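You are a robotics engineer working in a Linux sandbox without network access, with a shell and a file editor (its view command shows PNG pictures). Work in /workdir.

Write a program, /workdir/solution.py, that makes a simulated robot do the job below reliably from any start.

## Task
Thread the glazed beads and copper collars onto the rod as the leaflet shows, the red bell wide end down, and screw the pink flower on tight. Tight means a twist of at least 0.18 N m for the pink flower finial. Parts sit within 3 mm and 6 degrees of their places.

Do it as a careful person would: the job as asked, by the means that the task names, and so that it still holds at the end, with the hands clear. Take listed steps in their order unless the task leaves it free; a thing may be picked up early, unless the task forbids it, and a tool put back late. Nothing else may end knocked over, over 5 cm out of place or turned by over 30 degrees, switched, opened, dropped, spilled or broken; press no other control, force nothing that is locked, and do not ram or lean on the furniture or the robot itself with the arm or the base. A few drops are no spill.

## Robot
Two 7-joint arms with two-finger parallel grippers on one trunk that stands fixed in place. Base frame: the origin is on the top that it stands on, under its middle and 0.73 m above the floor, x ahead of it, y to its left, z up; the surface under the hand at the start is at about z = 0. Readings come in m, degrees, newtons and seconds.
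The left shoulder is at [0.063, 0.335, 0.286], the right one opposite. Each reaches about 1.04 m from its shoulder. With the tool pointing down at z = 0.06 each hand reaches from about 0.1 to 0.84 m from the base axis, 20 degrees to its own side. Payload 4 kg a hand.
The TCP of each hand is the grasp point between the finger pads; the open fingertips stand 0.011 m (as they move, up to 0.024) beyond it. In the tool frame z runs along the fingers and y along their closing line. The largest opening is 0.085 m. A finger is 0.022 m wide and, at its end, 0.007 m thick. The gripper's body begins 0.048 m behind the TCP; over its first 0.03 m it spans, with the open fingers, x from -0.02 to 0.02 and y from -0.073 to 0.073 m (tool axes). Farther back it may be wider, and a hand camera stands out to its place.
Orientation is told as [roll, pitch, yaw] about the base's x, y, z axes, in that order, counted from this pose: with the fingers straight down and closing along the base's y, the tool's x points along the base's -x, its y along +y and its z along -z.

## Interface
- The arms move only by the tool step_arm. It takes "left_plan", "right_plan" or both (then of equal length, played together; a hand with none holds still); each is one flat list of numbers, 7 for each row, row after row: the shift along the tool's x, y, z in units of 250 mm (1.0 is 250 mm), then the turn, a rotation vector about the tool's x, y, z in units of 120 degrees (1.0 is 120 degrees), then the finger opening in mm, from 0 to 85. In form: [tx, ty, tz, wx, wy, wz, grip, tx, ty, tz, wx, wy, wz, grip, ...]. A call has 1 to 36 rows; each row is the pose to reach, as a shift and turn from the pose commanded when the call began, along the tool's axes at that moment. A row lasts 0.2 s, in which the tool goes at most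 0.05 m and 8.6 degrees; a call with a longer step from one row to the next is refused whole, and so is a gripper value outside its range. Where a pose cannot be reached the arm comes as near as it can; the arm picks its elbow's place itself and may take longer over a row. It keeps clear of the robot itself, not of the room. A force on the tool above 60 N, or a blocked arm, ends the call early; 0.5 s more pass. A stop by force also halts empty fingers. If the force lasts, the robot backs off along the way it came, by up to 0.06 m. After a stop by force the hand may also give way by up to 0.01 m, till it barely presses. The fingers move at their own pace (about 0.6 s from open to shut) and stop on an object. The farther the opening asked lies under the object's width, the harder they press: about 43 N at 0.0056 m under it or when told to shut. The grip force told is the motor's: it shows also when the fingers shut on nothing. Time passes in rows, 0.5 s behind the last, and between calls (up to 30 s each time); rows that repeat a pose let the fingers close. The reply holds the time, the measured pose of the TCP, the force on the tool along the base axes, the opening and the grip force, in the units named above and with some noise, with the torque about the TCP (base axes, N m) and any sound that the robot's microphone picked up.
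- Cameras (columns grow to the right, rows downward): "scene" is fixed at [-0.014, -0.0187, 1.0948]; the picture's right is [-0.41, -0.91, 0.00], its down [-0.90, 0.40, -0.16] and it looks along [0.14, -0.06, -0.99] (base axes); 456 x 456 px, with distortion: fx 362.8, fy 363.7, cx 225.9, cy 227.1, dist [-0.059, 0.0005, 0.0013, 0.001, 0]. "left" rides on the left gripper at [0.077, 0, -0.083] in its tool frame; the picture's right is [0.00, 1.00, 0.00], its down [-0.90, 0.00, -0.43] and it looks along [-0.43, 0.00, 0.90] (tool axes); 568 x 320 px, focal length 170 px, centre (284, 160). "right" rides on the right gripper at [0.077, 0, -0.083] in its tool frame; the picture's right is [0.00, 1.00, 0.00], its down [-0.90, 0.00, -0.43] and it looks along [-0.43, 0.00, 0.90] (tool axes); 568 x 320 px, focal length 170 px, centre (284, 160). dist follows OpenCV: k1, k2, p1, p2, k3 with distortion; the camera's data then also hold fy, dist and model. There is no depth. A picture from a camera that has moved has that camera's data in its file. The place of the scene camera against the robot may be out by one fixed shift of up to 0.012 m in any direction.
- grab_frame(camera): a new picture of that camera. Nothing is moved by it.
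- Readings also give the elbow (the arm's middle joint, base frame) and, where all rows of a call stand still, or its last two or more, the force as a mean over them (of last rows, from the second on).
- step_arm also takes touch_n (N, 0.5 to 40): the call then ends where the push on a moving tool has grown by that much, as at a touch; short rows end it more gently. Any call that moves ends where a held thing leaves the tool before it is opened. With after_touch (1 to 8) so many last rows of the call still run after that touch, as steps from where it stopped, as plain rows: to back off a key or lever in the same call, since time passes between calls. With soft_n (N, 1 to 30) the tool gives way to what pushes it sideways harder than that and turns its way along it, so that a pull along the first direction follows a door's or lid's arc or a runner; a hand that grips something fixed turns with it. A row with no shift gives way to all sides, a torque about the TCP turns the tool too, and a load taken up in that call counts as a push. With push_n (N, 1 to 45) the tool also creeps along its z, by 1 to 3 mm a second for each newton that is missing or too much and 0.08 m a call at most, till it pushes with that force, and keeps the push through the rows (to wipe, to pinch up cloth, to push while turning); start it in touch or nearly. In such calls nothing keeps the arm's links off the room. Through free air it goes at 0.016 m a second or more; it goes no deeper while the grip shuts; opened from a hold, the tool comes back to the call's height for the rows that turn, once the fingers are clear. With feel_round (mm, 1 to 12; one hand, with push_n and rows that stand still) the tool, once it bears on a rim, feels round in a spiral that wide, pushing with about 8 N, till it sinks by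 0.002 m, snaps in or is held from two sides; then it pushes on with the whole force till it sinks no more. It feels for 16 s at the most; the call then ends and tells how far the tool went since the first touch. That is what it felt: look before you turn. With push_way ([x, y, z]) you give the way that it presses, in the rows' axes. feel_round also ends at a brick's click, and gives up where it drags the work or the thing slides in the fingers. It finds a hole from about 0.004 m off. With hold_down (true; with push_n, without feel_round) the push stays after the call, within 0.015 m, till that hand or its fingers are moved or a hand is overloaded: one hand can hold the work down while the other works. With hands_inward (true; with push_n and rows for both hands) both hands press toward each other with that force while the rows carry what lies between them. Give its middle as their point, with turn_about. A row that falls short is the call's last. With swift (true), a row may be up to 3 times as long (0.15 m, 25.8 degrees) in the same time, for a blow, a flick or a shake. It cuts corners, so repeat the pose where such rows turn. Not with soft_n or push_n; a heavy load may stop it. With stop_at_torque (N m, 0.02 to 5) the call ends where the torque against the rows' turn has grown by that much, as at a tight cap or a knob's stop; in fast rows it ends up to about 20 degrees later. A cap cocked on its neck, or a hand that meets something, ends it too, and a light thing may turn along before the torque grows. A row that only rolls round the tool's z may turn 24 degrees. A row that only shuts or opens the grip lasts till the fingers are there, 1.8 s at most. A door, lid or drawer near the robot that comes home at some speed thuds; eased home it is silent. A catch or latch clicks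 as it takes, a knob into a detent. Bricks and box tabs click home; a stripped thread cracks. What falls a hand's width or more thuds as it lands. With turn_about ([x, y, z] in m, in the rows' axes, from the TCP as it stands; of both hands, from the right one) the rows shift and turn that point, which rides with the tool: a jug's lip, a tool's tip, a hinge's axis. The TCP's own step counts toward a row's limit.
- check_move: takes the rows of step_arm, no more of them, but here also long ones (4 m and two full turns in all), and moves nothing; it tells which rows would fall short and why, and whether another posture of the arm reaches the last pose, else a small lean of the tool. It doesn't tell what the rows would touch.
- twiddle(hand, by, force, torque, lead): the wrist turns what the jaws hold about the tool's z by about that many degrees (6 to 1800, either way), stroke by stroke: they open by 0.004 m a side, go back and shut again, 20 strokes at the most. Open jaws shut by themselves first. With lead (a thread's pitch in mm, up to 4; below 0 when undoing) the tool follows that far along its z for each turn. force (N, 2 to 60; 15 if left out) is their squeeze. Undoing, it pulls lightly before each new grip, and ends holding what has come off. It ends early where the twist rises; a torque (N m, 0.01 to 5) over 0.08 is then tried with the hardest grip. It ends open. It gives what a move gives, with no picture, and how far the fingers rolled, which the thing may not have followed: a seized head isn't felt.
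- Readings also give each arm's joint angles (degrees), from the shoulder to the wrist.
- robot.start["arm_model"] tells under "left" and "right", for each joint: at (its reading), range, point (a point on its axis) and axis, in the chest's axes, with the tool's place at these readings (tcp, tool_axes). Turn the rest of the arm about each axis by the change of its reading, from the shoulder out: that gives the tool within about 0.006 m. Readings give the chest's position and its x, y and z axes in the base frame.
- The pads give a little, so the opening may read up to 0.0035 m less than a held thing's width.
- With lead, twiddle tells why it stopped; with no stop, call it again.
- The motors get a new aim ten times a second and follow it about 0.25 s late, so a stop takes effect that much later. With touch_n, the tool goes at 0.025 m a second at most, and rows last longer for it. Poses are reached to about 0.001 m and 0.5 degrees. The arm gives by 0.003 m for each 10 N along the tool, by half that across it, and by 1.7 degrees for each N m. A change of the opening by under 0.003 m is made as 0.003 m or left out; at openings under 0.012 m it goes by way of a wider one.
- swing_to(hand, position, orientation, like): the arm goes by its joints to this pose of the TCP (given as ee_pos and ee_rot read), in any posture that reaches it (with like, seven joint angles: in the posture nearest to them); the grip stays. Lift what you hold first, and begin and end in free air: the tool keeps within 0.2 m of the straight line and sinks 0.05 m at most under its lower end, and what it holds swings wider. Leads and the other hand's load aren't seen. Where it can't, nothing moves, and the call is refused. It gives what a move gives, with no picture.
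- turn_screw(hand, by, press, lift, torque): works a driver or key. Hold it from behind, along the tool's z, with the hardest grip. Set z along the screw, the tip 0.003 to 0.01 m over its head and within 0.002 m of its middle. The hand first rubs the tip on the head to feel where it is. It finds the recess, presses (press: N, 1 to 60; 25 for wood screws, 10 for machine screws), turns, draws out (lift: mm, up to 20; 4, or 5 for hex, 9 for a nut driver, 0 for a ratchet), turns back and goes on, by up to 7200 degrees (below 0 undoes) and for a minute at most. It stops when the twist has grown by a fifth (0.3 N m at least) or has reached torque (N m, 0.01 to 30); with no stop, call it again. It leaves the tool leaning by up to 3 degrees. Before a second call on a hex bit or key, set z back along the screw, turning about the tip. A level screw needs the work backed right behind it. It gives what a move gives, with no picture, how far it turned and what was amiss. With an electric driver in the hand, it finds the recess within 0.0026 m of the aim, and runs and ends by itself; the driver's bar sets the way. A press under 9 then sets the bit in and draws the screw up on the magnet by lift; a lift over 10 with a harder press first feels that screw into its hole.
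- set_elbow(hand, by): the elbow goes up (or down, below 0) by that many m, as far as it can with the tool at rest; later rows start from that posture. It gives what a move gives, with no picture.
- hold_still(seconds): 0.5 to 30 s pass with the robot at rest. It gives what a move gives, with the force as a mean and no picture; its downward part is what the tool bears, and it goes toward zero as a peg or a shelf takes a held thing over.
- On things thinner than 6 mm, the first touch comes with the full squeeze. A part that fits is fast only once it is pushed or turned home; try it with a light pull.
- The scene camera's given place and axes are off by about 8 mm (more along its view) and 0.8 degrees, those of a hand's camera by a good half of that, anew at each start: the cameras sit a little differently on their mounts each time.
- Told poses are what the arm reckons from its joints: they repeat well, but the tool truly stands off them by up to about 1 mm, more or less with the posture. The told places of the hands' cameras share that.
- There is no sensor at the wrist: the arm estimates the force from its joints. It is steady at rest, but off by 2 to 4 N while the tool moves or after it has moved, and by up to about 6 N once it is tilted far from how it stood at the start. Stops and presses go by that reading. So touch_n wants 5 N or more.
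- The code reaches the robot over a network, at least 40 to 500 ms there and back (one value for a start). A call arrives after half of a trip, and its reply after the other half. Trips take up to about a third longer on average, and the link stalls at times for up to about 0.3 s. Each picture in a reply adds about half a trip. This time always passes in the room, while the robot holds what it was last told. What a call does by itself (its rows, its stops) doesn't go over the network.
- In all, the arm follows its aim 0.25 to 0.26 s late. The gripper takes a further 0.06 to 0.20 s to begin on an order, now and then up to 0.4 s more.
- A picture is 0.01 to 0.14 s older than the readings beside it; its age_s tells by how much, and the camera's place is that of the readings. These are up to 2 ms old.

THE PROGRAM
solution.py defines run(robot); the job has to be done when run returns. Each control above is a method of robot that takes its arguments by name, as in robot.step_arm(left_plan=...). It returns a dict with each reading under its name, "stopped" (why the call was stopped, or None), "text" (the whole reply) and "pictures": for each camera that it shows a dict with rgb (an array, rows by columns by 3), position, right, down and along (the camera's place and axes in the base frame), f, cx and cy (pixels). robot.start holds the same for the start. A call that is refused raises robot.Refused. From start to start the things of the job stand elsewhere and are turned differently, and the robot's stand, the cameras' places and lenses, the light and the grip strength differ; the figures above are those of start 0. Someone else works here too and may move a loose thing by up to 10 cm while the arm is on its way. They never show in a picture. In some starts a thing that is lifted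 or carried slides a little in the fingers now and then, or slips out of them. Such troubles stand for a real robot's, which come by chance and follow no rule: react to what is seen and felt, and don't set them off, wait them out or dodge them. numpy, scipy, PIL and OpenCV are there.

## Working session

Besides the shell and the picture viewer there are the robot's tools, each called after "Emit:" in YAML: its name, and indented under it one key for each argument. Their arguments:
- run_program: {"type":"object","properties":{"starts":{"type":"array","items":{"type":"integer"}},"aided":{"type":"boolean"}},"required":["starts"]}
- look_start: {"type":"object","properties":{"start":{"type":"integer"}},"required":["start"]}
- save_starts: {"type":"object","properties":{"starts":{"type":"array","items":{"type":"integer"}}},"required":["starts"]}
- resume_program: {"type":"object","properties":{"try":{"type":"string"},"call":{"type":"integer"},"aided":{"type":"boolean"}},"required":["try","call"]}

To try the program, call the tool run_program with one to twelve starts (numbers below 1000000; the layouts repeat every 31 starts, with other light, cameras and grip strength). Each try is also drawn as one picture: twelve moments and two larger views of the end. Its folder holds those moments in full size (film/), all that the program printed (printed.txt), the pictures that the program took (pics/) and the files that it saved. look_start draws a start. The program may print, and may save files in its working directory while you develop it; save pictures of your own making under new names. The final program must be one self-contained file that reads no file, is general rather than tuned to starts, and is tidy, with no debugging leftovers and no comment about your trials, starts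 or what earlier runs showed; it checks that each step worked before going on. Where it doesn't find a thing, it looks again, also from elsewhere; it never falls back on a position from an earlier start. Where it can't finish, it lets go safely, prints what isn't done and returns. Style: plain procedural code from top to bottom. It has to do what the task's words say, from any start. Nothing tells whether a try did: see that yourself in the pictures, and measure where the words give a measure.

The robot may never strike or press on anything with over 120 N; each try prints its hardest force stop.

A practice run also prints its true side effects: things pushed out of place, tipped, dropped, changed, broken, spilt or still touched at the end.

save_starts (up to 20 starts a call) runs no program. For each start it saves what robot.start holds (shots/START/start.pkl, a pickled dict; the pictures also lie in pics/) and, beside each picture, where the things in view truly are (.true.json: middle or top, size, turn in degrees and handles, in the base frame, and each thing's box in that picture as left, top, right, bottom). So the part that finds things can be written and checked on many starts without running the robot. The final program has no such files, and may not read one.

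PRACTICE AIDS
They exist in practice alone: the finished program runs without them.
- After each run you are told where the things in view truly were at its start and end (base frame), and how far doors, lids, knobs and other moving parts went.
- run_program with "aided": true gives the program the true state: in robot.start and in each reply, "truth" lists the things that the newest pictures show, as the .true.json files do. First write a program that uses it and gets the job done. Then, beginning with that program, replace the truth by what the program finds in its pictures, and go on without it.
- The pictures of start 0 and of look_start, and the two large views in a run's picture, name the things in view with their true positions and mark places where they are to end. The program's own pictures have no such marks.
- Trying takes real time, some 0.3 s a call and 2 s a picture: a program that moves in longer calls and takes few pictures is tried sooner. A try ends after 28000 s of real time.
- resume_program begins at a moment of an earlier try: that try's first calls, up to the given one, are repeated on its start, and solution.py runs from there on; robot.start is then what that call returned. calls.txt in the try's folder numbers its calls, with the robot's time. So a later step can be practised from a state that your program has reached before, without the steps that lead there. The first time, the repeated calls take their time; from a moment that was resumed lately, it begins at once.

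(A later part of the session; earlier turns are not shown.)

```bash
cd /workdir; grep -B14 -A3 "9.4 -1.2 11.4" runs/007_start16/printed.txt | cut -c1-250; echo =====;  grep -B6 -A8 "LOST" runs/007_start16/printed.txt | cut -c1-330; echo ======; grep -B6 -A6 "LOST" runs/007_start21/printed.txt | cut -c1-330; cat work/mont.py work/lib0.py
```

```text
143 shut | left [0.2069, -0.1388, 0.0283] [1.5, 2.3, 1.6] 0.0204 [ 47  50  -6  98 -44  45 -45] None 
    [0.201, -0.142, 0.006] 0 was [ 0.201 -0.142  0.006]
146 lifted True | left [0.2072, -0.1375, 0.3613] [1.4, 1.5, 0.6] 0.0204 [ 50  24  -2  75 -33  86 -77] None 
154 at rod True 230 [71  7  0 99 29 92 55] | left [0.2888, 0.1324, 0.3597] [0.2, 0.2, -0.8] 0.0204 [66  7 -4 99 29 93 55] None 
    held [0.293, 0.137, 0.296] 0 err [ 1.6 -0.5 -0.3]
159 over [0.2885 0.133  0.2878] | left [0.2885, 0.134, 0.2885] [1.9, 1.3, -0.7] 0.0204 [ 69  10  -1 109  30  81  48] None 
168 seat 0.0603 want 0.0600 | left [0.289, 0.134, 0.0881] [0.6, -0.6, 0.9] 0.0204 [ 71  34   0 124  40  48  25] stopped in row 6 (left hand): the force on the tool changed by as much as was asked; the commanded pose now li 
    sits [0.293, 0.138, 0.066] 0
179 travel yellow 340 35.0 gap 0.014 cost 1.5 [ 63  29   0  67 -24 108 -46] True | left [0.1215, -0.0767, 0.3596] [0.8, 1.3, 0.1] 0.0372 [ 63  29  -1  67 -24 108 -46] None 
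187 down True [ 0.0744 -0.0596  0.0257] | left [0.0749, -0.0591, 0.0248] [1.2, 0.4, 1.7] 0.0644 [ 65  51  -3  98 -26  57 -28] None 
189 shut | left [0.075, -0.0591, 0.0248] [1.0, 0.6, 1.8] 0.0476 [ 65  51  -3  98 -26  57 -28] None 
    [0.071, -0.058, 0.019] 0 was [ 0.07  -0.058  0.019]
192 lifted True | left [0.1216, -0.077, 0.3609] [1.7, 0.2, -1.4] 0.048 [ 62  29  -1  67 -24 108 -47] None 
198 at rod True 230 [71  7  0 99 29 92 55] | left [0.2885, 0.1328, 0.3601] [0.2, -0.6, -2.4] 0.048 [66  7 -4 99 29 93 55] None 
    held [0.294, 0.136, 0.296] 0 err [ 9.4 -1.2 11.4]
SLID
203 over [0.2901 0.1353 0.2995] | left [0.2899, 0.1353, 0.2993] [2.1, 0.1, -0.9] 0.048 [ 66  10  -5 107  30  83  49] None 
212 seat 0.0710 want 0.0710 | left [0.2905, 0.1357, 0.1105] [2.1, 0.5, 0.6] 0.048 [ 69  30   0 123  39  52  28] stopped in row 5 (left hand): the force on the tool changed by as much as was asked; the commanded pose now li 
=====
    sits [0.293, 0.138, 0.117] 0
270 travel collar 20 35.0 gap 0.020 cost 0.0 [ 60  30   0  65 -34  90 -78] True | left [0.1527, -0.1897, 0.36] [0.4, 1.2, 1.3] 0.0728 [ 60  30   0  65 -34  90 -78] None 
278 down True [ 0.1526 -0.1896  0.0285] | left [0.1521, -0.1892, 0.0282] [0.6, 2.6, 1.1] 0.0368 [ 57  54  -5  89 -40  50 -50] None 
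279 shut | left [0.1521, -0.1892, 0.0283] [0.4, 2.3, 1.5] 0.0208 [ 57  54  -5  89 -40  50 -50] None 
    [0.146, -0.191, 0.006] 0 was [ 0.146 -0.192  0.006]
281 lifted False | left [0.1528, -0.1896, 0.2028] [1.0, 1.7, 1.1] 0.0092 [ 58  38  -3  83 -35  69 -65] stopped in row 7 (left hand): the held thing left the tool; the commanded pose is now the measured one thud
281 LOST collar | left [0.1528, -0.1896, 0.2028] [1.0, 1.7, 1.1] 0.0092 [ 58  38  -3  83 -35  69 -65] stopped in row 7 (left hand): the held thing left the tool; the commanded pose is now the measured one thud
[{'name': 'copper collar', 'centre': [0.293, 0.138, 0.066], 'size': [0.021, 0.021, 0.011], 'yaw': 93.0, 'tilt': 0, 'foot_top_z': [0.06, 0.071]}, {'name': 'copper collar', 'centre': [0.139, -0.196, 0.006], 'size': [0.021, 0.021, 0.011], 'yaw': -24.0, 'tilt': 0, 'foot_top_z': [0.0, 0.011]}, {'name': 'copper collar', 'centre': [0.0
[{'name': 'copper collar', 'centre': [0.293, 0.138, 0.066], 'size': [0.021, 0.021, 0.011], 'yaw': 93.0, 'tilt': 0, 'foot_top_z': [0.06, 0.071]}, {'name': 'copper collar', 'centre': [0.139, -0.196, 0.006], 'size': [0.021, 0.021, 0.011], 'yaw': -24.0, 'tilt': 0, 'foot_top_z': [0.0, 0.011]}, {'name': 'copper collar', 'centre': [0.0
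300 travel collar 20 35.0 gap 0.020 cost 0.0 [ 61  30   0  65 -34  89 -79] True | left [0.1454, -0.1938, 0.36] [1.3, 1.7, 0.7] 0.0852 [ 61  30   0  65 -34  89 -79] None 
306 down True [ 0.1456 -0.1936  0.0285] | left [0.1455, -0.1939, 0.0287] [0.4, 2.3, 0.7] 0.0372 [ 58  53  -4  89 -41  50 -50] None 
308 shut | left [0.1455, -0.194, 0.0286] [0.7, 2.2, 0.7] 0.0204 [ 58  53  -4  89 -41  50 -50] None 
    [0.139, -0.196, 0.006] 0 was [ 0.139 -0.196  0.006]
311 lifted True | left [0.1454, -0.1934, 0.3601] [-0.1, 1.2, 0.0] 0.0204 [ 61  30   0  65 -34  89 -79] None 
318 at rod True 230 [71  7  0 99 29 92 55] | left [0.288, 0.132, 0.36] [1.1, 0.2, -0.3] 0.0204 [66  7 -4 99 30 93 54] None 
======
    sits [0.293, 0.138, 0.046] 0
139 travel collar 280 35.0 gap 0.013 cost 0.9 [  73   18    0   84  -20   46 -142] True | right [0.1581, 0.2683, 0.3601] [-3.4, 0.4, 0.3] 0.0851 [  72   18    0   84  -20   46 -142] None 
146 down True [0.1582 0.2681 0.0285] | right [0.1583, 0.2682, 0.0282] [-2.0, 1.7, 1.1] 0.0374 [  53   52  -28  106  -32   -7 -113] None 
147 shut | right [0.1583, 0.2682, 0.0283] [-2.0, 1.6, 1.2] 0.0207 [  53   52  -28  106  -32   -7 -113] None 
    [0.157, 0.275, 0.006] 0 was [0.157 0.275 0.006]
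149 lifted False | right [0.1581, 0.2682, 0.1465] [-1.4, 1.2, 1.7] 0.0089 [  62   35  -14  104  -34   12 -120] stopped in row 5 (right hand): the held thing left the tool; the commanded pose is now the measured one 
149 LOST collar | right [0.1581, 0.2682, 0.1465] [-1.4, 1.2, 1.7] 0.0089 [  62   35  -14  104  -34   12 -120] stopped in row 5 (right hand): the held thing left the tool; the commanded pose is now the measured one 
[{'name': 'copper collar', 'centre': [0.145, 0.274, 0.006], 'size': [0.021, 0.021, 0.011], 'yaw': -24.0, 'tilt': 0, 'foot_top_z': [0.0, 0.011]}, {'name': 'copper collar', 'centre': [0.073, 0.027, 0.006], 'size': [0.021, 0.021, 0.011], 'yaw': 163.0, 'tilt': 0, 'foot_top_z': [0.0, 0.011]}, {'name': 'copper collar', 'centre': [0.23
[{'name': 'copper collar', 'centre': [0.145, 0.274, 0.006], 'size': [0.021, 0.021, 0.011], 'yaw': -24.0, 'tilt': 0, 'foot_top_z': [0.0, 0.011]}, {'name': 'copper collar', 'centre': [0.073, 0.027, 0.006], 'size': [0.021, 0.021, 0.011], 'yaw': 163.0, 'tilt': 0, 'foot_top_z': [0.0, 0.011]}, {'name': 'copper collar', 'centre': [0.23
170 travel collar 280 35.0 gap 0.019 cost 1.0 [  71   12    0   92  -22   45 -139] True | right [0.1544, 0.2179, 0.3601] [-0.6, -1.2, -1.1] 0.0847 [  70   12    0   92  -22   45 -139] None 
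179 down True [0.1462 0.2671 0.0285] | right [0.1467, 0.2663, 0.0297] [-3.0, 0.2, 0.3] 0.0374 [  53   53  -31  107  -41   -9 -104] None 
180 shut | right [0.1467, 0.2663, 0.0297] [-2.9, 0.2, 0.4] 0.0207 [  53   53  -31  107  -41   -9 -104] None 
    [0.145, 0.274, 0.006] 0 was [0.145 0.274 0.006]
--
    sits [0.293, 0.138, 0.09] 0
280 travel green 100 35.0 gap 0.105 cost 0.0 [-25  32   0  62 -33  94 -74] True | left [0.5802, 0.3849, 0.3598] [-0.1, 0.6, 2.1] 0.0729 [-25  32   0  62 -33  94 -74] None 
288 down True [0.5802 0.3854 0.0245] | left [0.5801, 0.3858, 0.0248] [0.4, -0.8, 2.4] 0.0729 [-26  55  -2  86 -39  55 -46] None 
289 shut | left [0.5801, 0.3856, 0.0255] [-0.1, -1.2, 4.0] 0.044 [-26  55  -2  86 -39  55 -47] None 
    [0.499, 0.423, 0.008] 0 was [0.581 0.381 0.008]
292 lifted True | left [0.5809, 0.3854, 0.359] [1.2, -1.0, -0.6] 0.0437 [-24  32   1  62 -34  94 -74] None 
292 LOST green | left [0.5809, 0.3854, 0.359] [1.2, -1.0, -0.6] 0.0437 [-24  32   1  62 -34  94 -74] None 
[{'name': 'green flat bead', 'centre': [0.499, 0.423, 0.008], 'size': [0.056, 0.056, 0.016], 'yaw': 157.0, 'tilt': 0, 'foot_top_z': [0.0, 0.016]}]
[{'name': 'green flat bead', 'centre': [0.499, 0.423, 0.008], 'size': [0.056, 0.056, 0.016], 'yaw': 157.0, 'tilt': 0, 'foot_top_z': [0.0, 0.016]}]
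311 travel green 100 35.0 gap 0.146 cost 0.0 [-33  25   0  74 -31  95 -64] True | left [0.4983, 0.4277, 0.36] [0.8, -2.2, 3.1] 0.0847 [-33  25   0  74 -32  95 -64] None 
318 down True [0.4982 0.4274 0.0245] | left [0.4986, 0.4273, 0.0244] [1.8, -0.9, 4.1] 0.0722 [-34  51  -1  97 -39  53 -35] None 
319 shut | left [0.4986, 0.4274, 0.0245] [2.3, -0.7, 4.4] 0.0559 [-34  51  -1  97 -39  53 -36] None 
    [0.499, 0.423, 0.008] 1 was [0.499 0.423 0.008]
import sys,cv2,numpy as np,glob
# mont.py out cols scale crop(x0,y0,x1,y1|-) files...
out,cols,sc,crop=sys.argv[1],int(sys.argv[2]),float(sys.argv[3]),sys.argv[4]
ims=[]
for f in sys.argv[5:]:
    i=cv2.imread(f)
    if crop!='-':
        a=[int(v) for v in crop.split(',')]; i=i[a[1]:a[3],a[0]:a[2]]
    i=cv2.resize(i,None,fx=sc,fy=sc,interpolation=cv2.INTER_CUBIC if sc>1 else cv2.INTER_AREA)
    cv2.putText(i,f.split('/')[-1][:-4],(3,12),0,.45,(255,0,255),1); ims.append(i)
H=max(i.shape[0] for i in ims);W=max(i.shape[1] for i in ims)
ims=[cv2.copyMakeBorder(i,0,H-i.shape[0],0,W-i.shape[1],0) for i in ims]
while len(ims)%cols: ims.append(np.zeros_like(ims[0]))
cv2.imwrite(out,np.vstack([np.hstack(ims[k:k+cols]) for k in range(0,len(ims),cols)]))
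import numpy as np, cv2, pickle, time
from scipy.spatial.transform import Rotation as Rot
DOWN=np.diag([-1.,1.,-1.])
def rot_of(rpy): return Rot.from_euler('xyz',rpy,degrees=True).as_matrix()@DOWN
def rpy_of(R): return Rot.from_matrix(R@DOWN.T).as_euler('xyz',degrees=True)
class Arm:
    def __init__(s,robot,hand):
        s.r=robot;s.h=hand;s.p=np.array(robot.start[hand+'_ee_pos']);s.R=rot_of(robot.start[hand+'_ee_rot']);s.g=85.
    def rows(s,p,R,g,step=0.04,ang=8.,n=None,hold=0):
        d=s.R.T@(np.array(p)-s.p); w=Rot.from_matrix(s.R.T@R).as_rotvec()
        if n is None: n=int(max(1,np.ceil(np.linalg.norm(d)/step),np.ceil(np.degrees(np.linalg.norm(w))/ang)))
        out=[]
        for i in list(range(1,n+1))+[n]*hold:
            out+= list(d*i/n/0.25)+list(np.degrees(w)*i/n/120)+[g]
        return [float(x) for x in out]
    def go(s,p,R=None,g=None,step=0.04,ang=8.,n=None,hold=0,**kw):
        R=s.R if R is None else R; g=s.g if g is None else g
        r=s.r.step_arm(**{s.h+'_plan':s.rows(p,R,g,step,ang,n,hold)},**kw)
        s.g=g
        s.p=np.array(p,float);s.R=R
        mp=np.array(r[s.h+'_ee_pos']);mR=rot_of(r[s.h+'_ee_rot'])
        print(s.h,'go',np.round(p,4),np.round(rpy_of(R),1),'->',mp,r[s.h+'_ee_rot'],'F',r[s.h+'_force'],'w',r[s.h+'_width'],r[s.h+'_grasp_force'],r[s.h+'_joint angles'],r['stopped'],'t',r['clock'],list(r.get('pictures',{})))
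        if r['stopped'] or np.linalg.norm(mp-s.p)>0.004:
            print(r['text']); s.p=mp;s.R=mR
        return r
def yawR(a,pitch=0,roll=0): return Rot.from_euler('z',a,degrees=True).as_matrix()@rot_of([roll,pitch,0])
def tip(w): return 0.024-(0.05687-np.sqrt(0.05715**2-(w/2-0.0057)**2))
def tiltR(az,th):
    # az: direction of the tool's +x (camera side) ; th>0: wrist displaced toward the camera side
    return Rot.from_euler('z',az+180,degrees=True).as_matrix()@rot_of([0,-th,0])
def tr(r,name):
    return [ (o['centre'],o['tilt'],o['yaw']) for o in r['truth'] if o['name'].startswith(name)]
def extra(r):
    return {k:v for k,v in r.items() if not k.startswith(('left_','right_','chest')) and k not in('text','truth','pictures','clock')}
```

```bash
cd /workdir; cat > work/dump.py <<'E'
import pickle,sys,cv2,numpy as np
# dump.py run out cols scale crop tag1,tag2 [idx...]
run,out,cols,sc,crop,tags=sys.argv[1:7]
L=pickle.load(open(f'runs/{run}/log.pkl','rb'))
sel=[(i,e) for i,e in enumerate(L) if e['tag'] in tags.split(',') or tags=='-']
if len(sys.argv)>7: sel=[sel[int(k)] for k in sys.argv[7:]]
ims=[]
for k,e in sel:
    i=e['pic']['rgb'][...,::-1].copy()
    if crop!='-':
        a=[int(v) for v in crop.split(',')]; i=i[a[1]:a[3],a[0]:a[2]]
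    i=cv2.resize(i,None,fx=float(sc),fy=float(sc),interpolation=cv2.INTER_CUBIC if float(sc)>1 else cv2.INTER_AREA)
    cv2.putText(i,f"{k} {e['h'][0]} {e['tag']} {e.get('kind','')}",(3,12),0,.45,(255,0,255),1); ims.append(i)
cols=int(cols)
while len(ims)%cols: ims.append(np.zeros_like(ims[0]))
cv2.imwrite(out,np.vstack([np.hstack(ims[k:k+cols]) for k in range(0,len(ims),cols)]))
E
python work/dump.py 007_start0 work/a.png 3 1 - survey 0 1 2 3 4 5 6 7 8; python work/dump.py 007_start0 work/b.png 3 1 - hover,shut,rod,seat,stack 0 1 2 3 4 5 6 7 8 9 10 11; python -c "
import pickle
L=pickle.load(open('/workdir/runs/007_start0/log.pkl','rb'))
print({k:(v if k!='rgb' else v.shape) for k,v in L[0]['pic'].items()}); print(L[0]['truth'])"
```

```text
{'position': array([0.4047, 0.3682, 0.5166]), 'right': array([0.6428, 0.7661, 0.0033]), 'down': array([ 0.7438, -0.6252,  0.2366]), 'along': array([ 0.1833, -0.1496, -0.9716]), 'f': 170.1, 'cx': 284.0, 'cy': 160.0, 'age_s': 0.043, 'rgb': (320, 568, 3)}
[{'name': 'blue fluted bead', 'centre': [0.134, -0.063, 0.014], 'size': [0.056, 0.056, 0.028], 'yaw': 145.0, 'tilt': 0, 'foot_top_z': [0.0, 0.028]}, {'name': 'copper collar', 'centre': [0.357, -0.592, 0.006], 'size': [0.021, 0.021, 0.011], 'yaw': 58.0, 'tilt': 0, 'foot_top_z': [0.0, 0.011]}, {'name': 'yellow round bead', 'centre': [0.167, -0.316, 0.019], 'size': [0.048, 0.048, 0.038], 'yaw': 52.0, 'tilt': 0, 'foot_top_z': [0.0, 0.038]}, {'name': 'green flat bead', 'centre': [0.378, 0.037, 0.008], 'size': [0.056, 0.056, 0.016], 'yaw': -175.0, 'tilt': 0, 'foot_top_z': [0.0, 0.016]}, {'name': 'copper collar', 'centre': [0.135, -0.456, 0.006], 'size': [0.021, 0.021, 0.011], 'yaw': -95.0, 'tilt': 0, 'foot_top_z': [0.0, 0.011]}, {'name': 'red bell bead', 'centre': [0.41, -0.355, 0.014], 'size':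 [0.052, 0.052, 0.028], 'yaw': 19.0, 'tilt': 0, 'foot_top_z': [0.0, 0.028]}, {'name': 'white grooved bead', 'centre': [0.189, 0.235, 0.012], 'size': [0.042, 0.042, 0.024], 'yaw': 23.0, 'tilt': 0, 'foot_top_z': [0.0, 0.024]}, {'name': 'copper collar', 'centre': [0.269, -0.368, 0.006], 'size': [0.021, 0.021, 0.011], 'yaw': -124.0, 'tilt': 0, 'foot_top_z': [0.0, 0.011]}, {'name': 'purple barrel bead', 'centre': [0.305, -0.505, 0.013], 'size': [0.044, 0.044, 0.026], 'yaw': -36.0, 'tilt': 0, 'foot_top_z': [0.0, 0.026]}, {'name': 'orange small bead', 'centre': [0.256, 0.062, 0.009], 'size': [0.036, 0.036, 0.018], 'yaw': 12.0, 'tilt': 0, 'foot_top_z': [0.0, 0.018]}, {'name': 'pink flower finial', 'centre': [0.376, 0.163, 0.013], 'size': [0.051, 0.051, 0.026], 'yaw': 114.0, 'tilt': 0, 'foot_top_z': [0.0, 0.026]}, {'name': 'totem leaflet', 'centre': [0.588, 0.111, 0.133], 'size': [0.42, 0.193, 0.265], 'yaw': -86.0, 'tilt': 0, 'foot_top_z': [0.0, 0.265]}]
```

View /workdir/work/a.png

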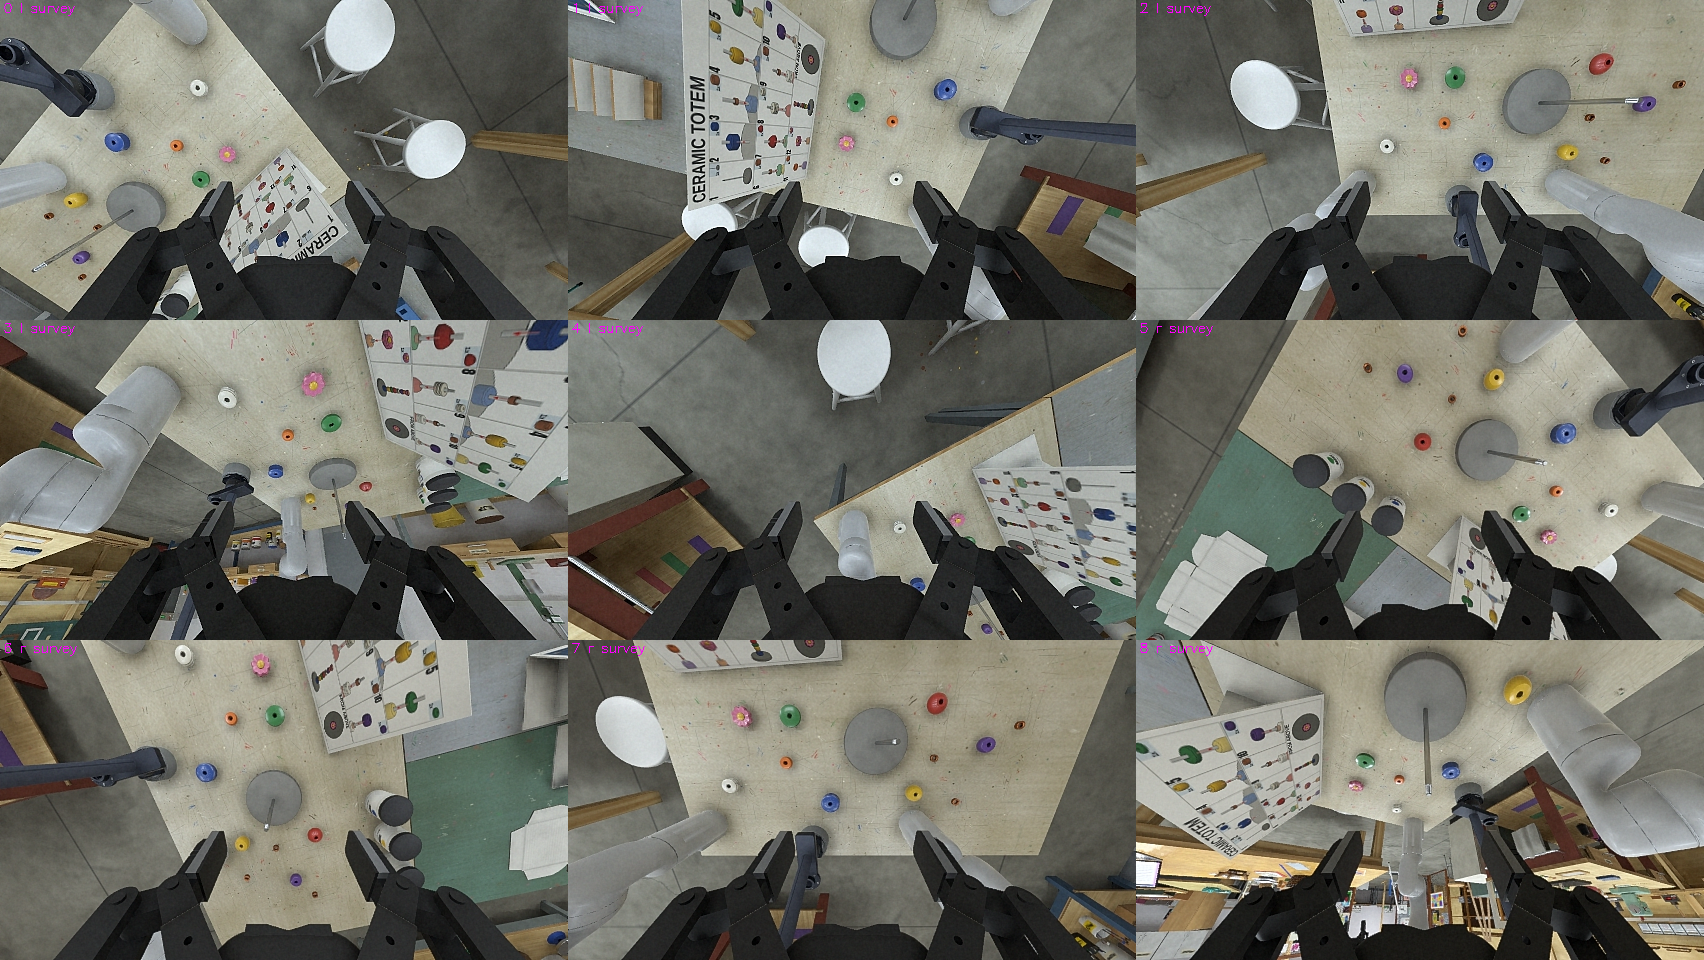

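View /workdir/work/b.png

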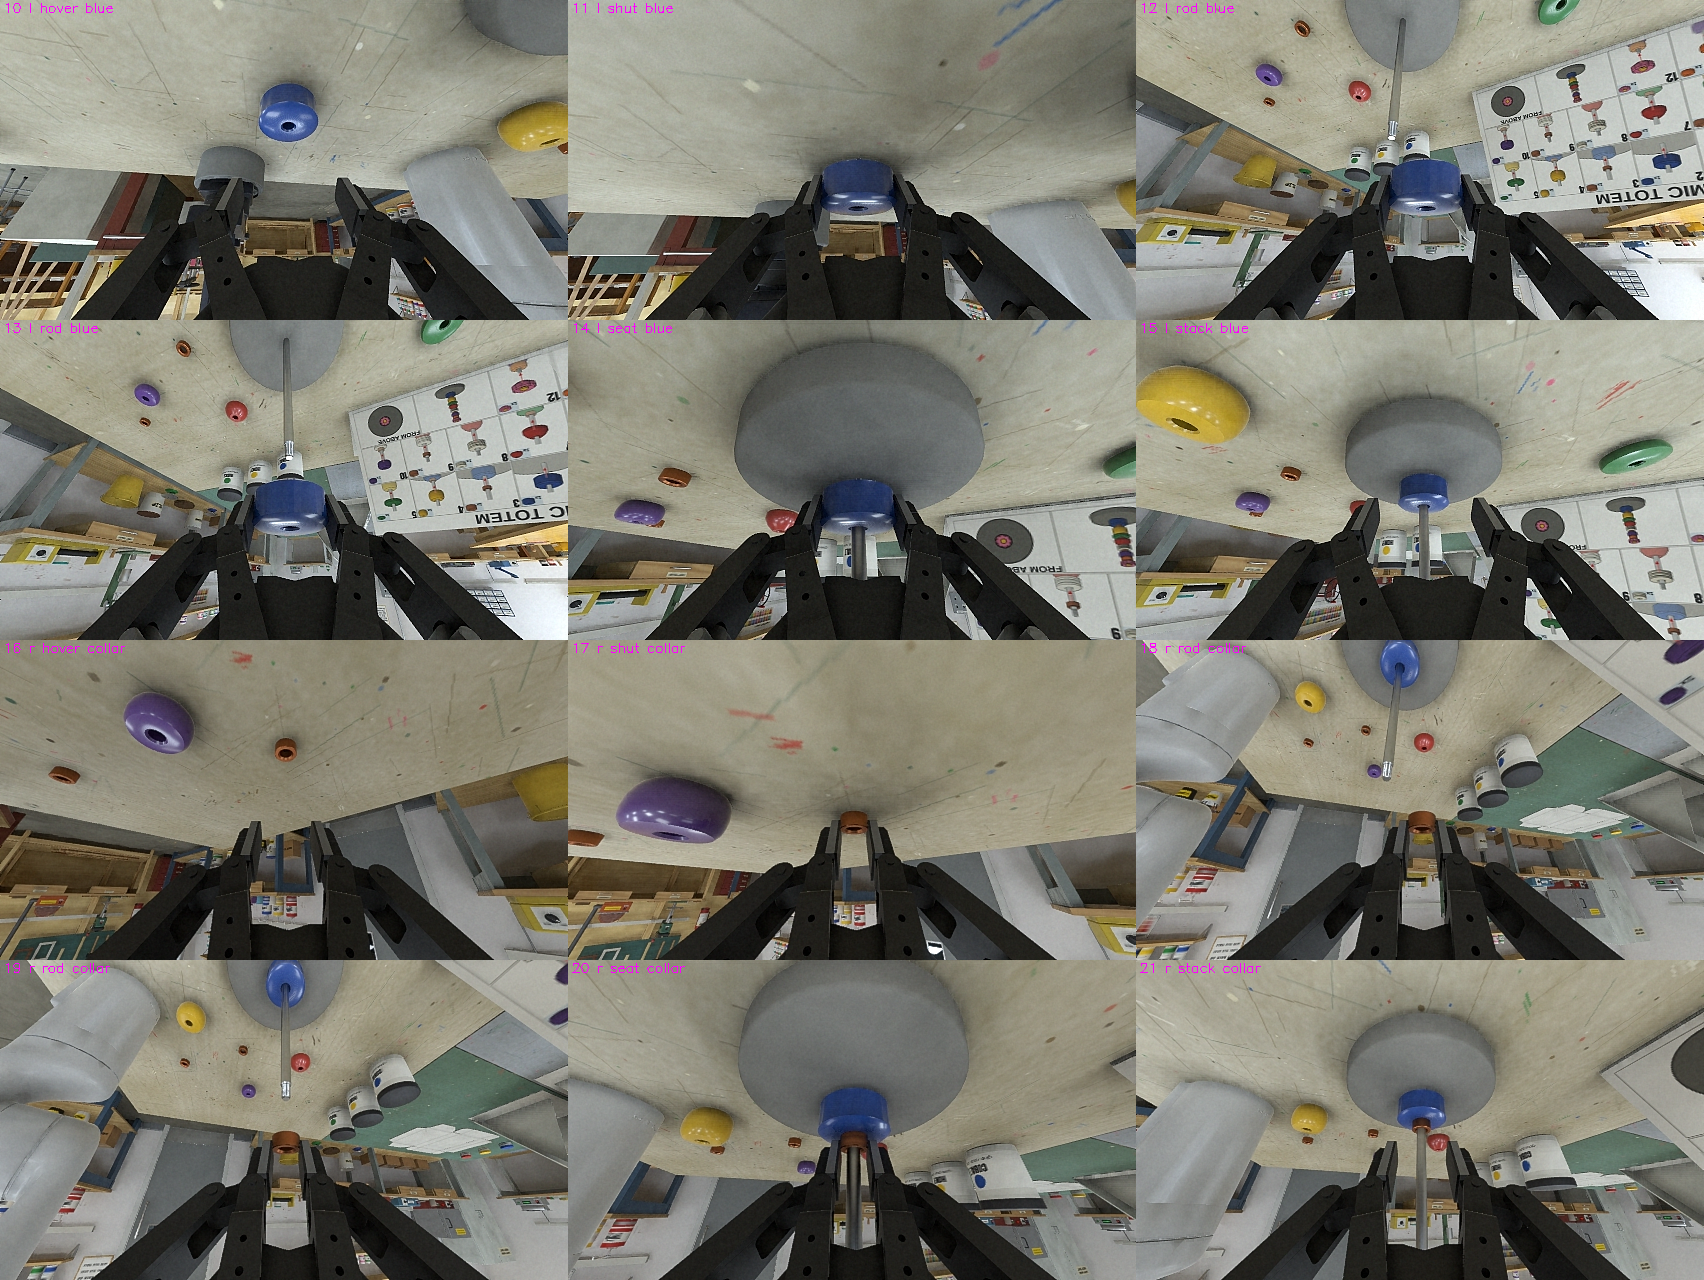

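```bash
cd /workdir; python work/dump.py 007_start0 work/a.png 4 4 234,60,334,160 hover; python work/dump.py 007_start21 work/b.png 4 3 214,100,354,230 rod 1 3 5 7 9 11 13 15 17 19 21
```

```text
(no output)
```

View /workdir/work/a.png

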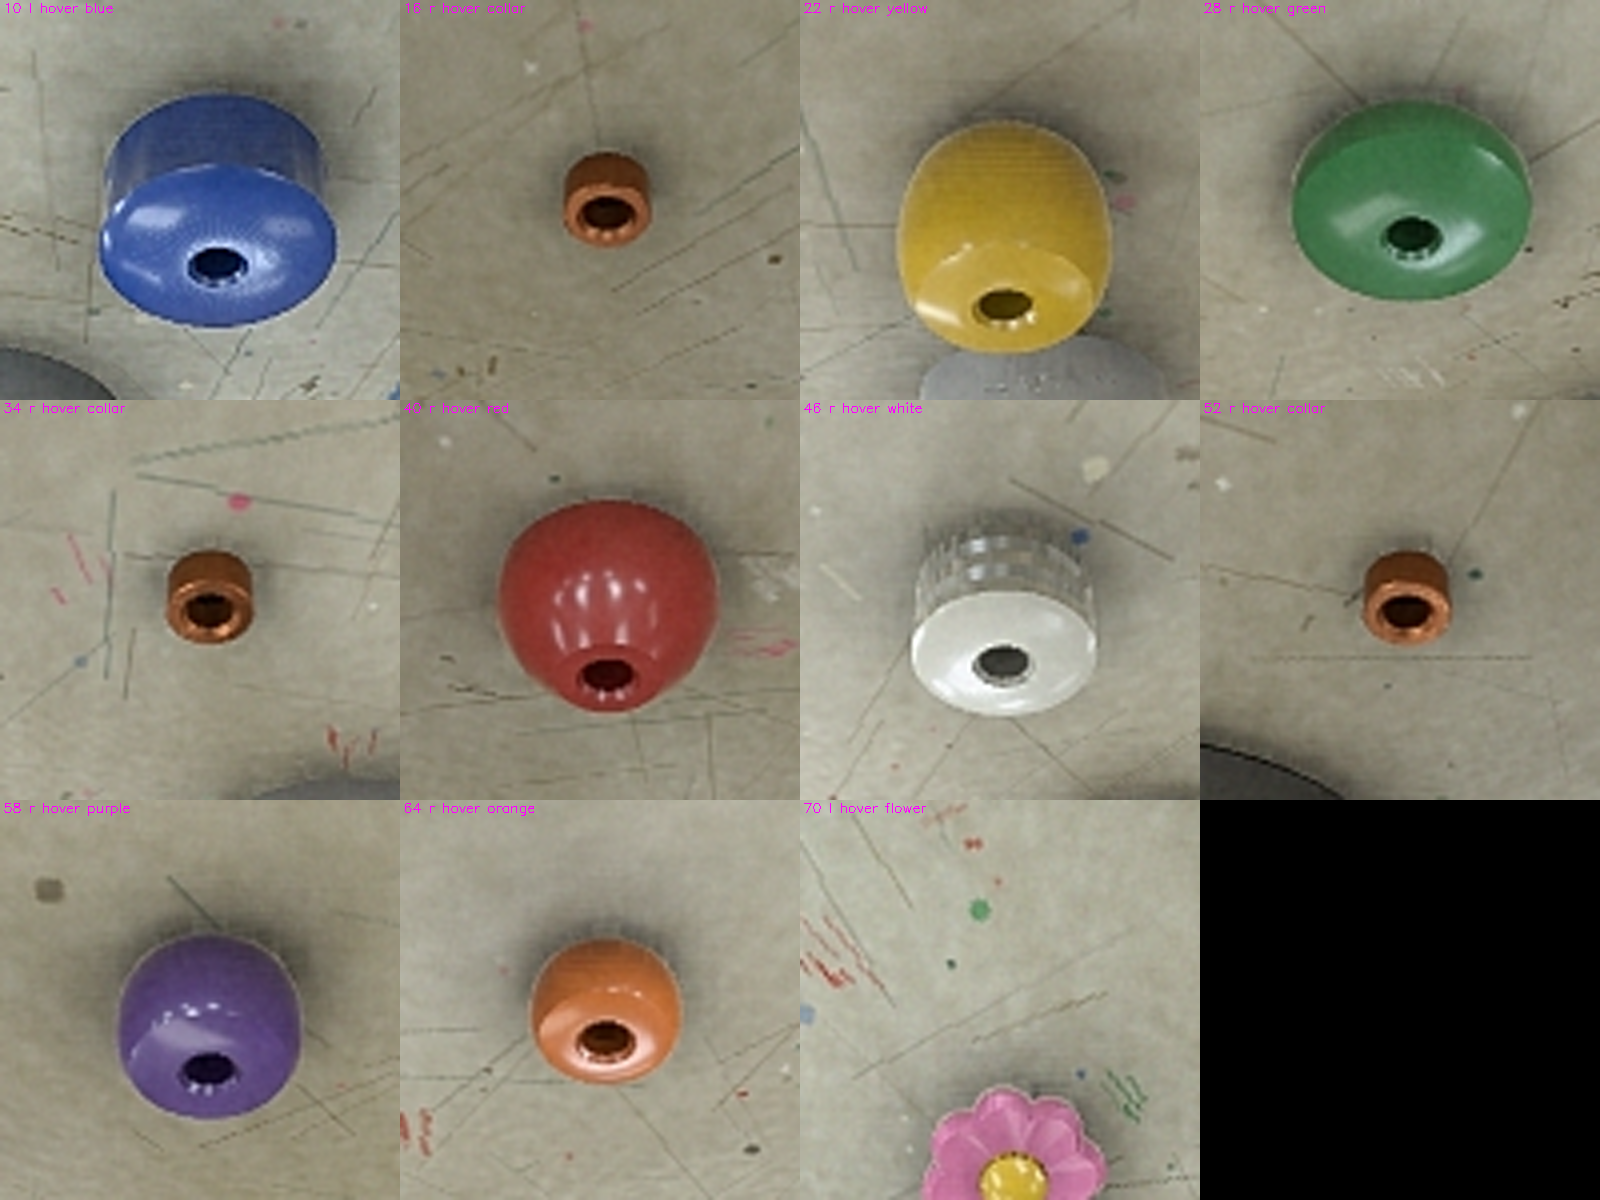

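View /workdir/work/b.png

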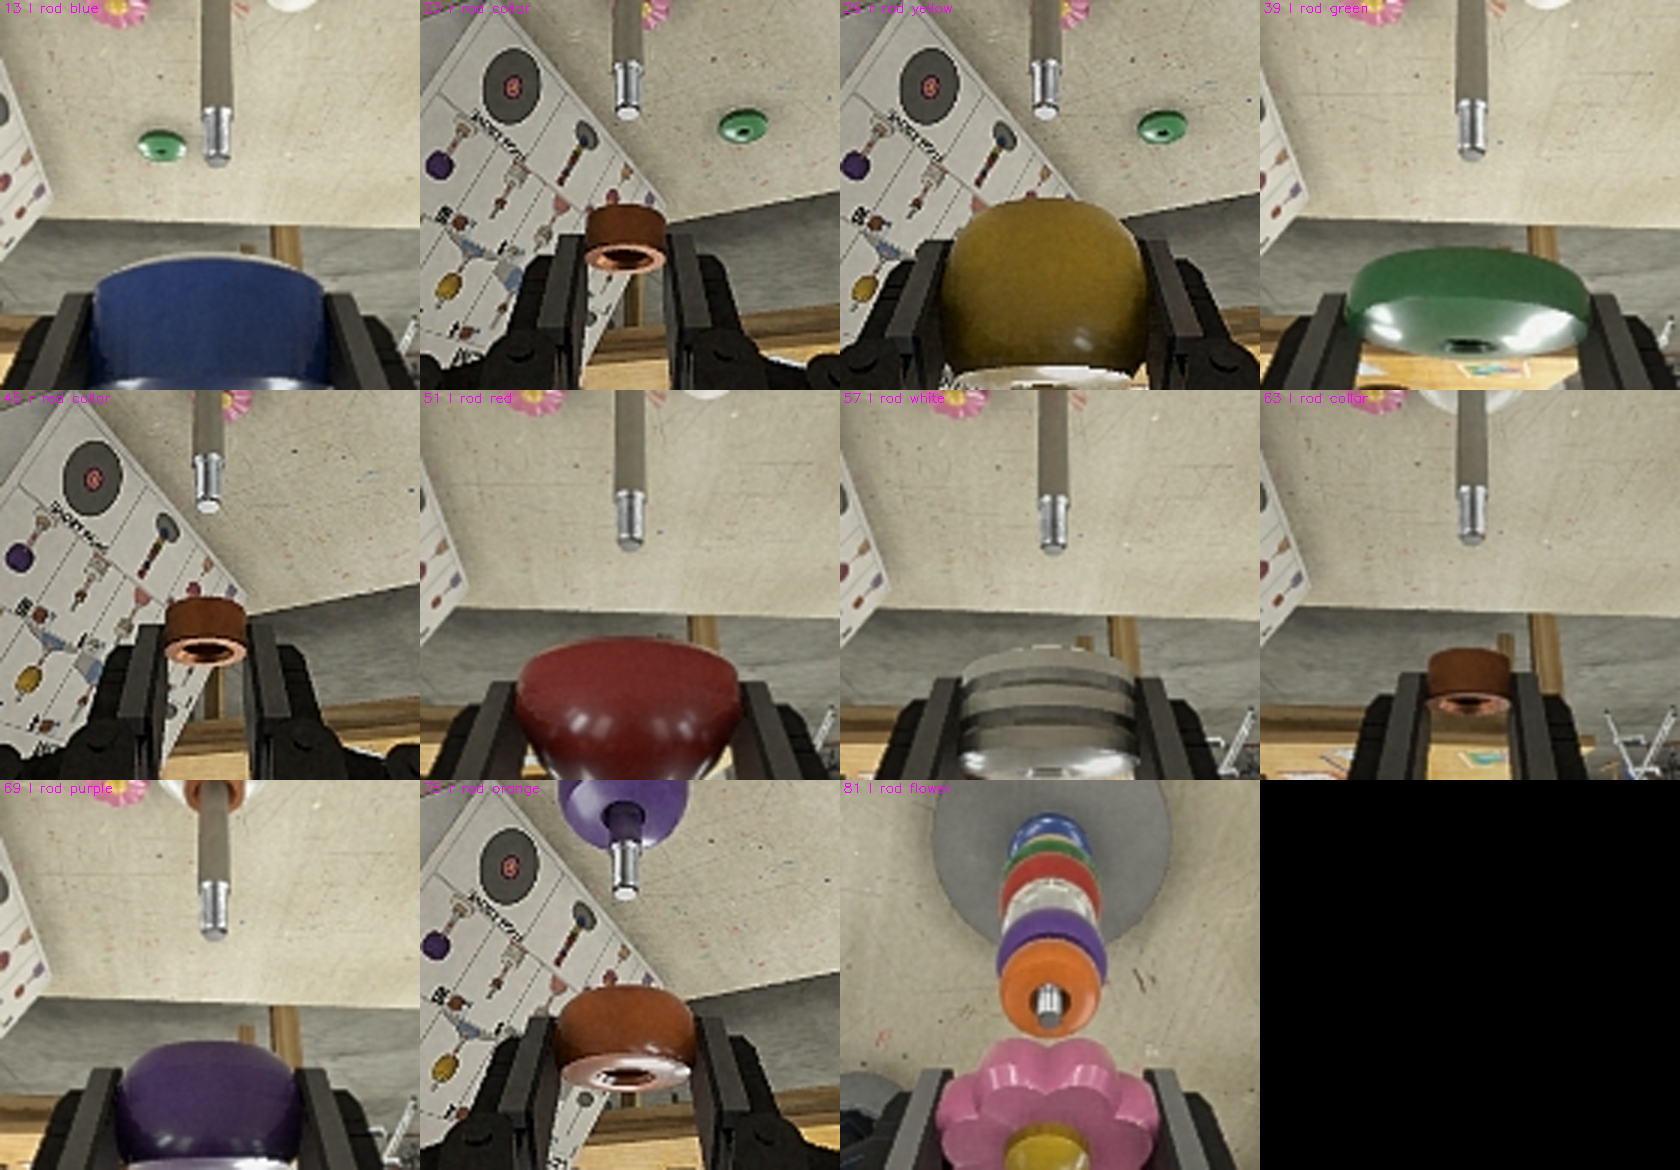

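```bash
cd /workdir; tail -22 runs/007_start0/calls.txt | cut -c1-150; tail -8 runs/007_start0/printed.txt | cut -c1-250
```

```text
270 500.7 s step_arm
271 504.0 s swing_to
272 505.1 s step_arm
273 505.4 s grab_frame
274 506.6 s step_arm
275 506.8 s grab_frame
276 508.0 s step_arm
277 509.0 s step_arm
278 509.9 s step_arm
279 510.8 s step_arm
280 512.3 s step_arm
281 512.5 s grab_frame
282 579.9 s twiddle
283 580.2 s grab_frame
284 639.7 s twiddle
285 640.0 s grab_frame
286 641.6 s step_arm
287 645.7 s swing_to
288 647.0 s step_arm
289 647.2 s grab_frame
290 648.6 s step_arm
291 657.6 s swing_to
    held [0.309, -0.195, 0.304] 1 err [-0.   0.2  0.5]
511 over [ 0.3103 -0.1947  0.2827] | left [0.3108, -0.1945, 0.2835] [-0.5, 0.1, -0.5] 0.0504 [  63   39   -1   53    0   87 -104] None 
512 seat 0.2495 want 0.2430 | left [0.3102, -0.1945, 0.2722] [0.8, -1.9, 1.6] 0.05 [  63   40   -1   54    0   85 -104] stopped in row 1 (left hand): the force on the tool changed by as much as was asked; the commanded pose now li 
580 twiddle 1010.0 6 [0.08, 0.06, 0.11] | left [0.3096, -0.1946, 0.2704] [0.3, -0.3, 0.1] 0.074 [ 45  47 -49  54  33  90 166] None 
[('pink flower finial', [0.31, -0.195, 0.26], 165.0), ('totem base', [0.31, -0.195, 0.128], -90.0)]
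640 twiddle 710.0 5 [0.07, -0.09, 0.14] | left [0.3098, -0.1949, 0.2685] [-0.9, 0.0, 0.4] 0.0736 [ 45  46 -47  55  32  88 157] None 
[('pink flower finial', [0.31, -0.195, 0.257], 176.0), ('totem base', [0.31, -0.195, 0.128], -90.0)]
..........................................................................................................................................................................................................................................................
```

```bash
cd /workdir; cp solution.py work/aided_build.py; cat > work/e1.py <<'E'
def tr(robot,hand):
    T=robot.grab_frame(camera=hand)['truth']
    return [(o['name'][:6],o['centre'],o['yaw']) for o in T if 'base' in o['name'] or 'pink' in o['name']]
def run(robot):
    hand='left'
    for k in range(3):
        r=robot.twiddle(hand=hand,by=1500,force=20,torque=0.25,lead=1.25)
        print(r['clock'],r.get('fingers rolled'),r.get('strokes'),r[hand+'_torque'],r['stopped'],r[hand+'_width'],r[hand+'_joint angles'][6]); print(tr(robot,hand))
        if r['stopped']: break
    print(r['text'][:400])
    def go(a,g,**k):
        r=robot.step_arm(**{hand+'_plan':[0,0,0,0,0,a/120,g,0,0,0,0,0,a/120,g,0,0,0,0,0,a/120,g]},**k)
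        print(a,r[hand+'_torque'][2],r[hand+'_ee_rot'][2],r[hand+'_width'],r['stopped'],[(x[2]) for x in tr(robot,hand)])
    go(0,70); go(0,20); go(0,20)
    for k in range(8): go(1,20)
    for k in range(14): go(-1,20)
E
cp work/e1.py solution.py
```

```text
(no output)
```

Emit:
resume_program:
  try: "007_start0"
  call: 285
  aided: true

```text
start 0: the program ran to its end; ended at 737 s after 52 calls; force stops 0; side effects: totem finial is still touched; picture: runs/008_start0/film.png
truly, at the start (base frame, m): blue fluted bead middle [0.134, -0.063, 0.014], turned 145.0 degrees; copper collar middle [0.357, -0.592, 0.006], turned 58.0 degrees; yellow round bead middle [0.167, -0.316, 0.019], turned 52.0 degrees; green flat bead middle [0.378, 0.037, 0.008], turned -175.0 degrees; red bell bead middle [0.41, -0.355, 0.014], turned 19.0 degrees; white grooved bead middle [0.189, 0.235, 0.012], turned 23.0 degrees; copper collar middle [0.269, -0.368, 0.006], turned -124.0 degrees; purple barrel bead middle [0.305, -0.505, 0.013], turned -36.0 degrees; orange small bead middle [0.256, 0.062, 0.009], turned 12.0 degrees; pink flower finial middle [0.376, 0.163, 0.013], turned 114.0 degrees; totem leaflet middle [0.588, 0.111, 0.133], turned -86.0 degrees; glaze jar middle [0.645, -0.41, 0.053], turned -90.0 degrees; glaze jar middle [0.645, -0.525, 0.053], turned -104.0 degrees; glaze jar middle [0.63, -0.295, 0.053], turned -76.0 degrees; totem base middle [0.31, -0.195, 0.128], turned -90.0 degrees
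truly, at the end (base frame, m): blue fluted bead middle [0.311, -0.195, 0.046], turned -65.0 degrees; yellow round bead middle [0.31, -0.196, 0.09], turned 154.0 degrees; green flat bead middle [0.31, -0.195, 0.117], turned 155.0 degrees; red bell bead middle [0.31, -0.196, 0.15], turned 49.0 degrees; white grooved bead middle [0.31, -0.194, 0.176], turned -167.0 degrees; purple barrel bead middle [0.31, -0.195, 0.212], turned 25.0 degrees; orange small bead middle [0.31, -0.195, 0.234], turned -27.0 degrees; pink flower finial middle [0.31, -0.195, 0.255], turned 62.0 degrees; totem base middle [0.31, -0.195, 0.128], turned -90.0 degrees; glaze jar middle [0.63, -0.295, 0.053], turned -76.0 degrees; totem leaflet middle [0.588, 0.111, 0.133], turned -86.0 degrees
695.5 484.0 5 [0.29, 0.01, 0.11] the twist at the wrist rose to the torque asked for 0.0732 57.2
[('pink f', [0.31, -0.195, 0.255], 56.0), ('totem ', [0.31, -0.195, 0.128], -90.0)]
clock: 695.5
left_ee_pos: [0.3097, -0.1947, 0.2674]
left_ee_rot: [-0.2, -0.8, 48.5]
left_force: [0.6, -1.0, 0.2]
left_mean force: [0.54, -0.82, 0.22]
left_torque: [0.29, 0.01, 0.11]
left_width: 0.0732
left_grasp_force: 0.0
left_joint angles: [54.5, 42.0, -24.1, 55.4, 16.6, 85.7, 57.2]
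left_elbow: [0.227, 0.1061, 0.6001]
right_ee_pos: [0.1999, -0.5799, 0.4193]
right_ee_rot: [0.1, 5.1, 120.2]
right_
0 0.09 48.5 0.0704 None [56.0, -90.0]
0 0.11 48.5 0.0504 None [56.0, -90.0]
0 0.04 48.5 0.0504 None [56.0, -90.0]
1 0.25 47.8 0.0504 None [55.0, -90.0]
1 0.33 46.6 0.0504 None [54.0, -90.0]
1 0.39 45.7 0.0504 None [53.0, -90.0]
1 0.37 44.6 0.0504 None [52.0, -90.0]
1 0.36 43.8 0.0504 None [51.0, -90.0]
1 0.33 42.6 0.0504 None [50.0, -90.0]
1 0.36 41.8 0.0504 None [49.0, -90.0]
1 0.32 40.7 0.0504 None [48.0, -90.0]
-1 -0.06 40.9 0.0504 None [48.0, -90.0]
-1 -0.1 42.2 0.0504 None [50.0, -90.0]
-1 -0.05 43.0 0.0504 None [51.0, -90.0]
-1 -0.15 44.0 0.0504 None [52.0, -90.0]
-1 -0.12 45.0 0.0504 None [53.0, -90.0]
-1 -0.11 45.9 0.0504 None [54.0, -90.0]
-1 -0.05 47.0 0.0504 None [55.0, -90.0]
-1 -0.11 48.0 0.0504 None [56.0, -90.0]
-1 -0.02 49.0 0.0504 None [57.0, -90.0]
-1 0.02 49.9 0.0504 None [58.0, -90.0]
-1 -0.08 51.3 0.0504 None [59.0, -90.0]
-1 -0.08 52.2 0.0504 None [60.0, -90.0]
-1 -0.05 53.1 0.0504 None [61.0, -90.0]
-1 -0.04 53.9 0.0504 None [62.0, -90.0]
```

```bash
cd /workdir; cat > work/e1.py <<'E'
def tr(robot,hand):
    T=robot.grab_frame(camera=hand)['truth']
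    return [(o['name'][:6],o['centre'],o['yaw']) for o in T if 'base' in o['name'] or 'pink' in o['name']]
def run(robot):
    hand='left'
    def go(a,g,**k):
        r=robot.step_arm(**{hand+'_plan':[0,0,0,0,0,a/120,g,0,0,0,0,0,a/120,g,0,0,0,0,0,a/120,g]},**k)
        print(a,r[hand+'_torque'][2],r[hand+'_ee_rot'][2],r['stopped'] or '',r.get('heard',''),[(x[2]) for x in tr(robot,hand)])
    go(0,70); go(0,20); go(0,20)
    for k in range(10): go(-8,20)
    for k in range(30): go(8,20)
E
cp work/e1.py solution.py; sed -n 284,290p runs/008_start0/calls.txt
```

```text
284 639.7 s twiddle
285 639.9 s grab_frame
286 695.5 s twiddle
287 695.7 s grab_frame
288 697.1 s step_arm
289 697.3 s grab_frame
290 699.0 s step_arm
```

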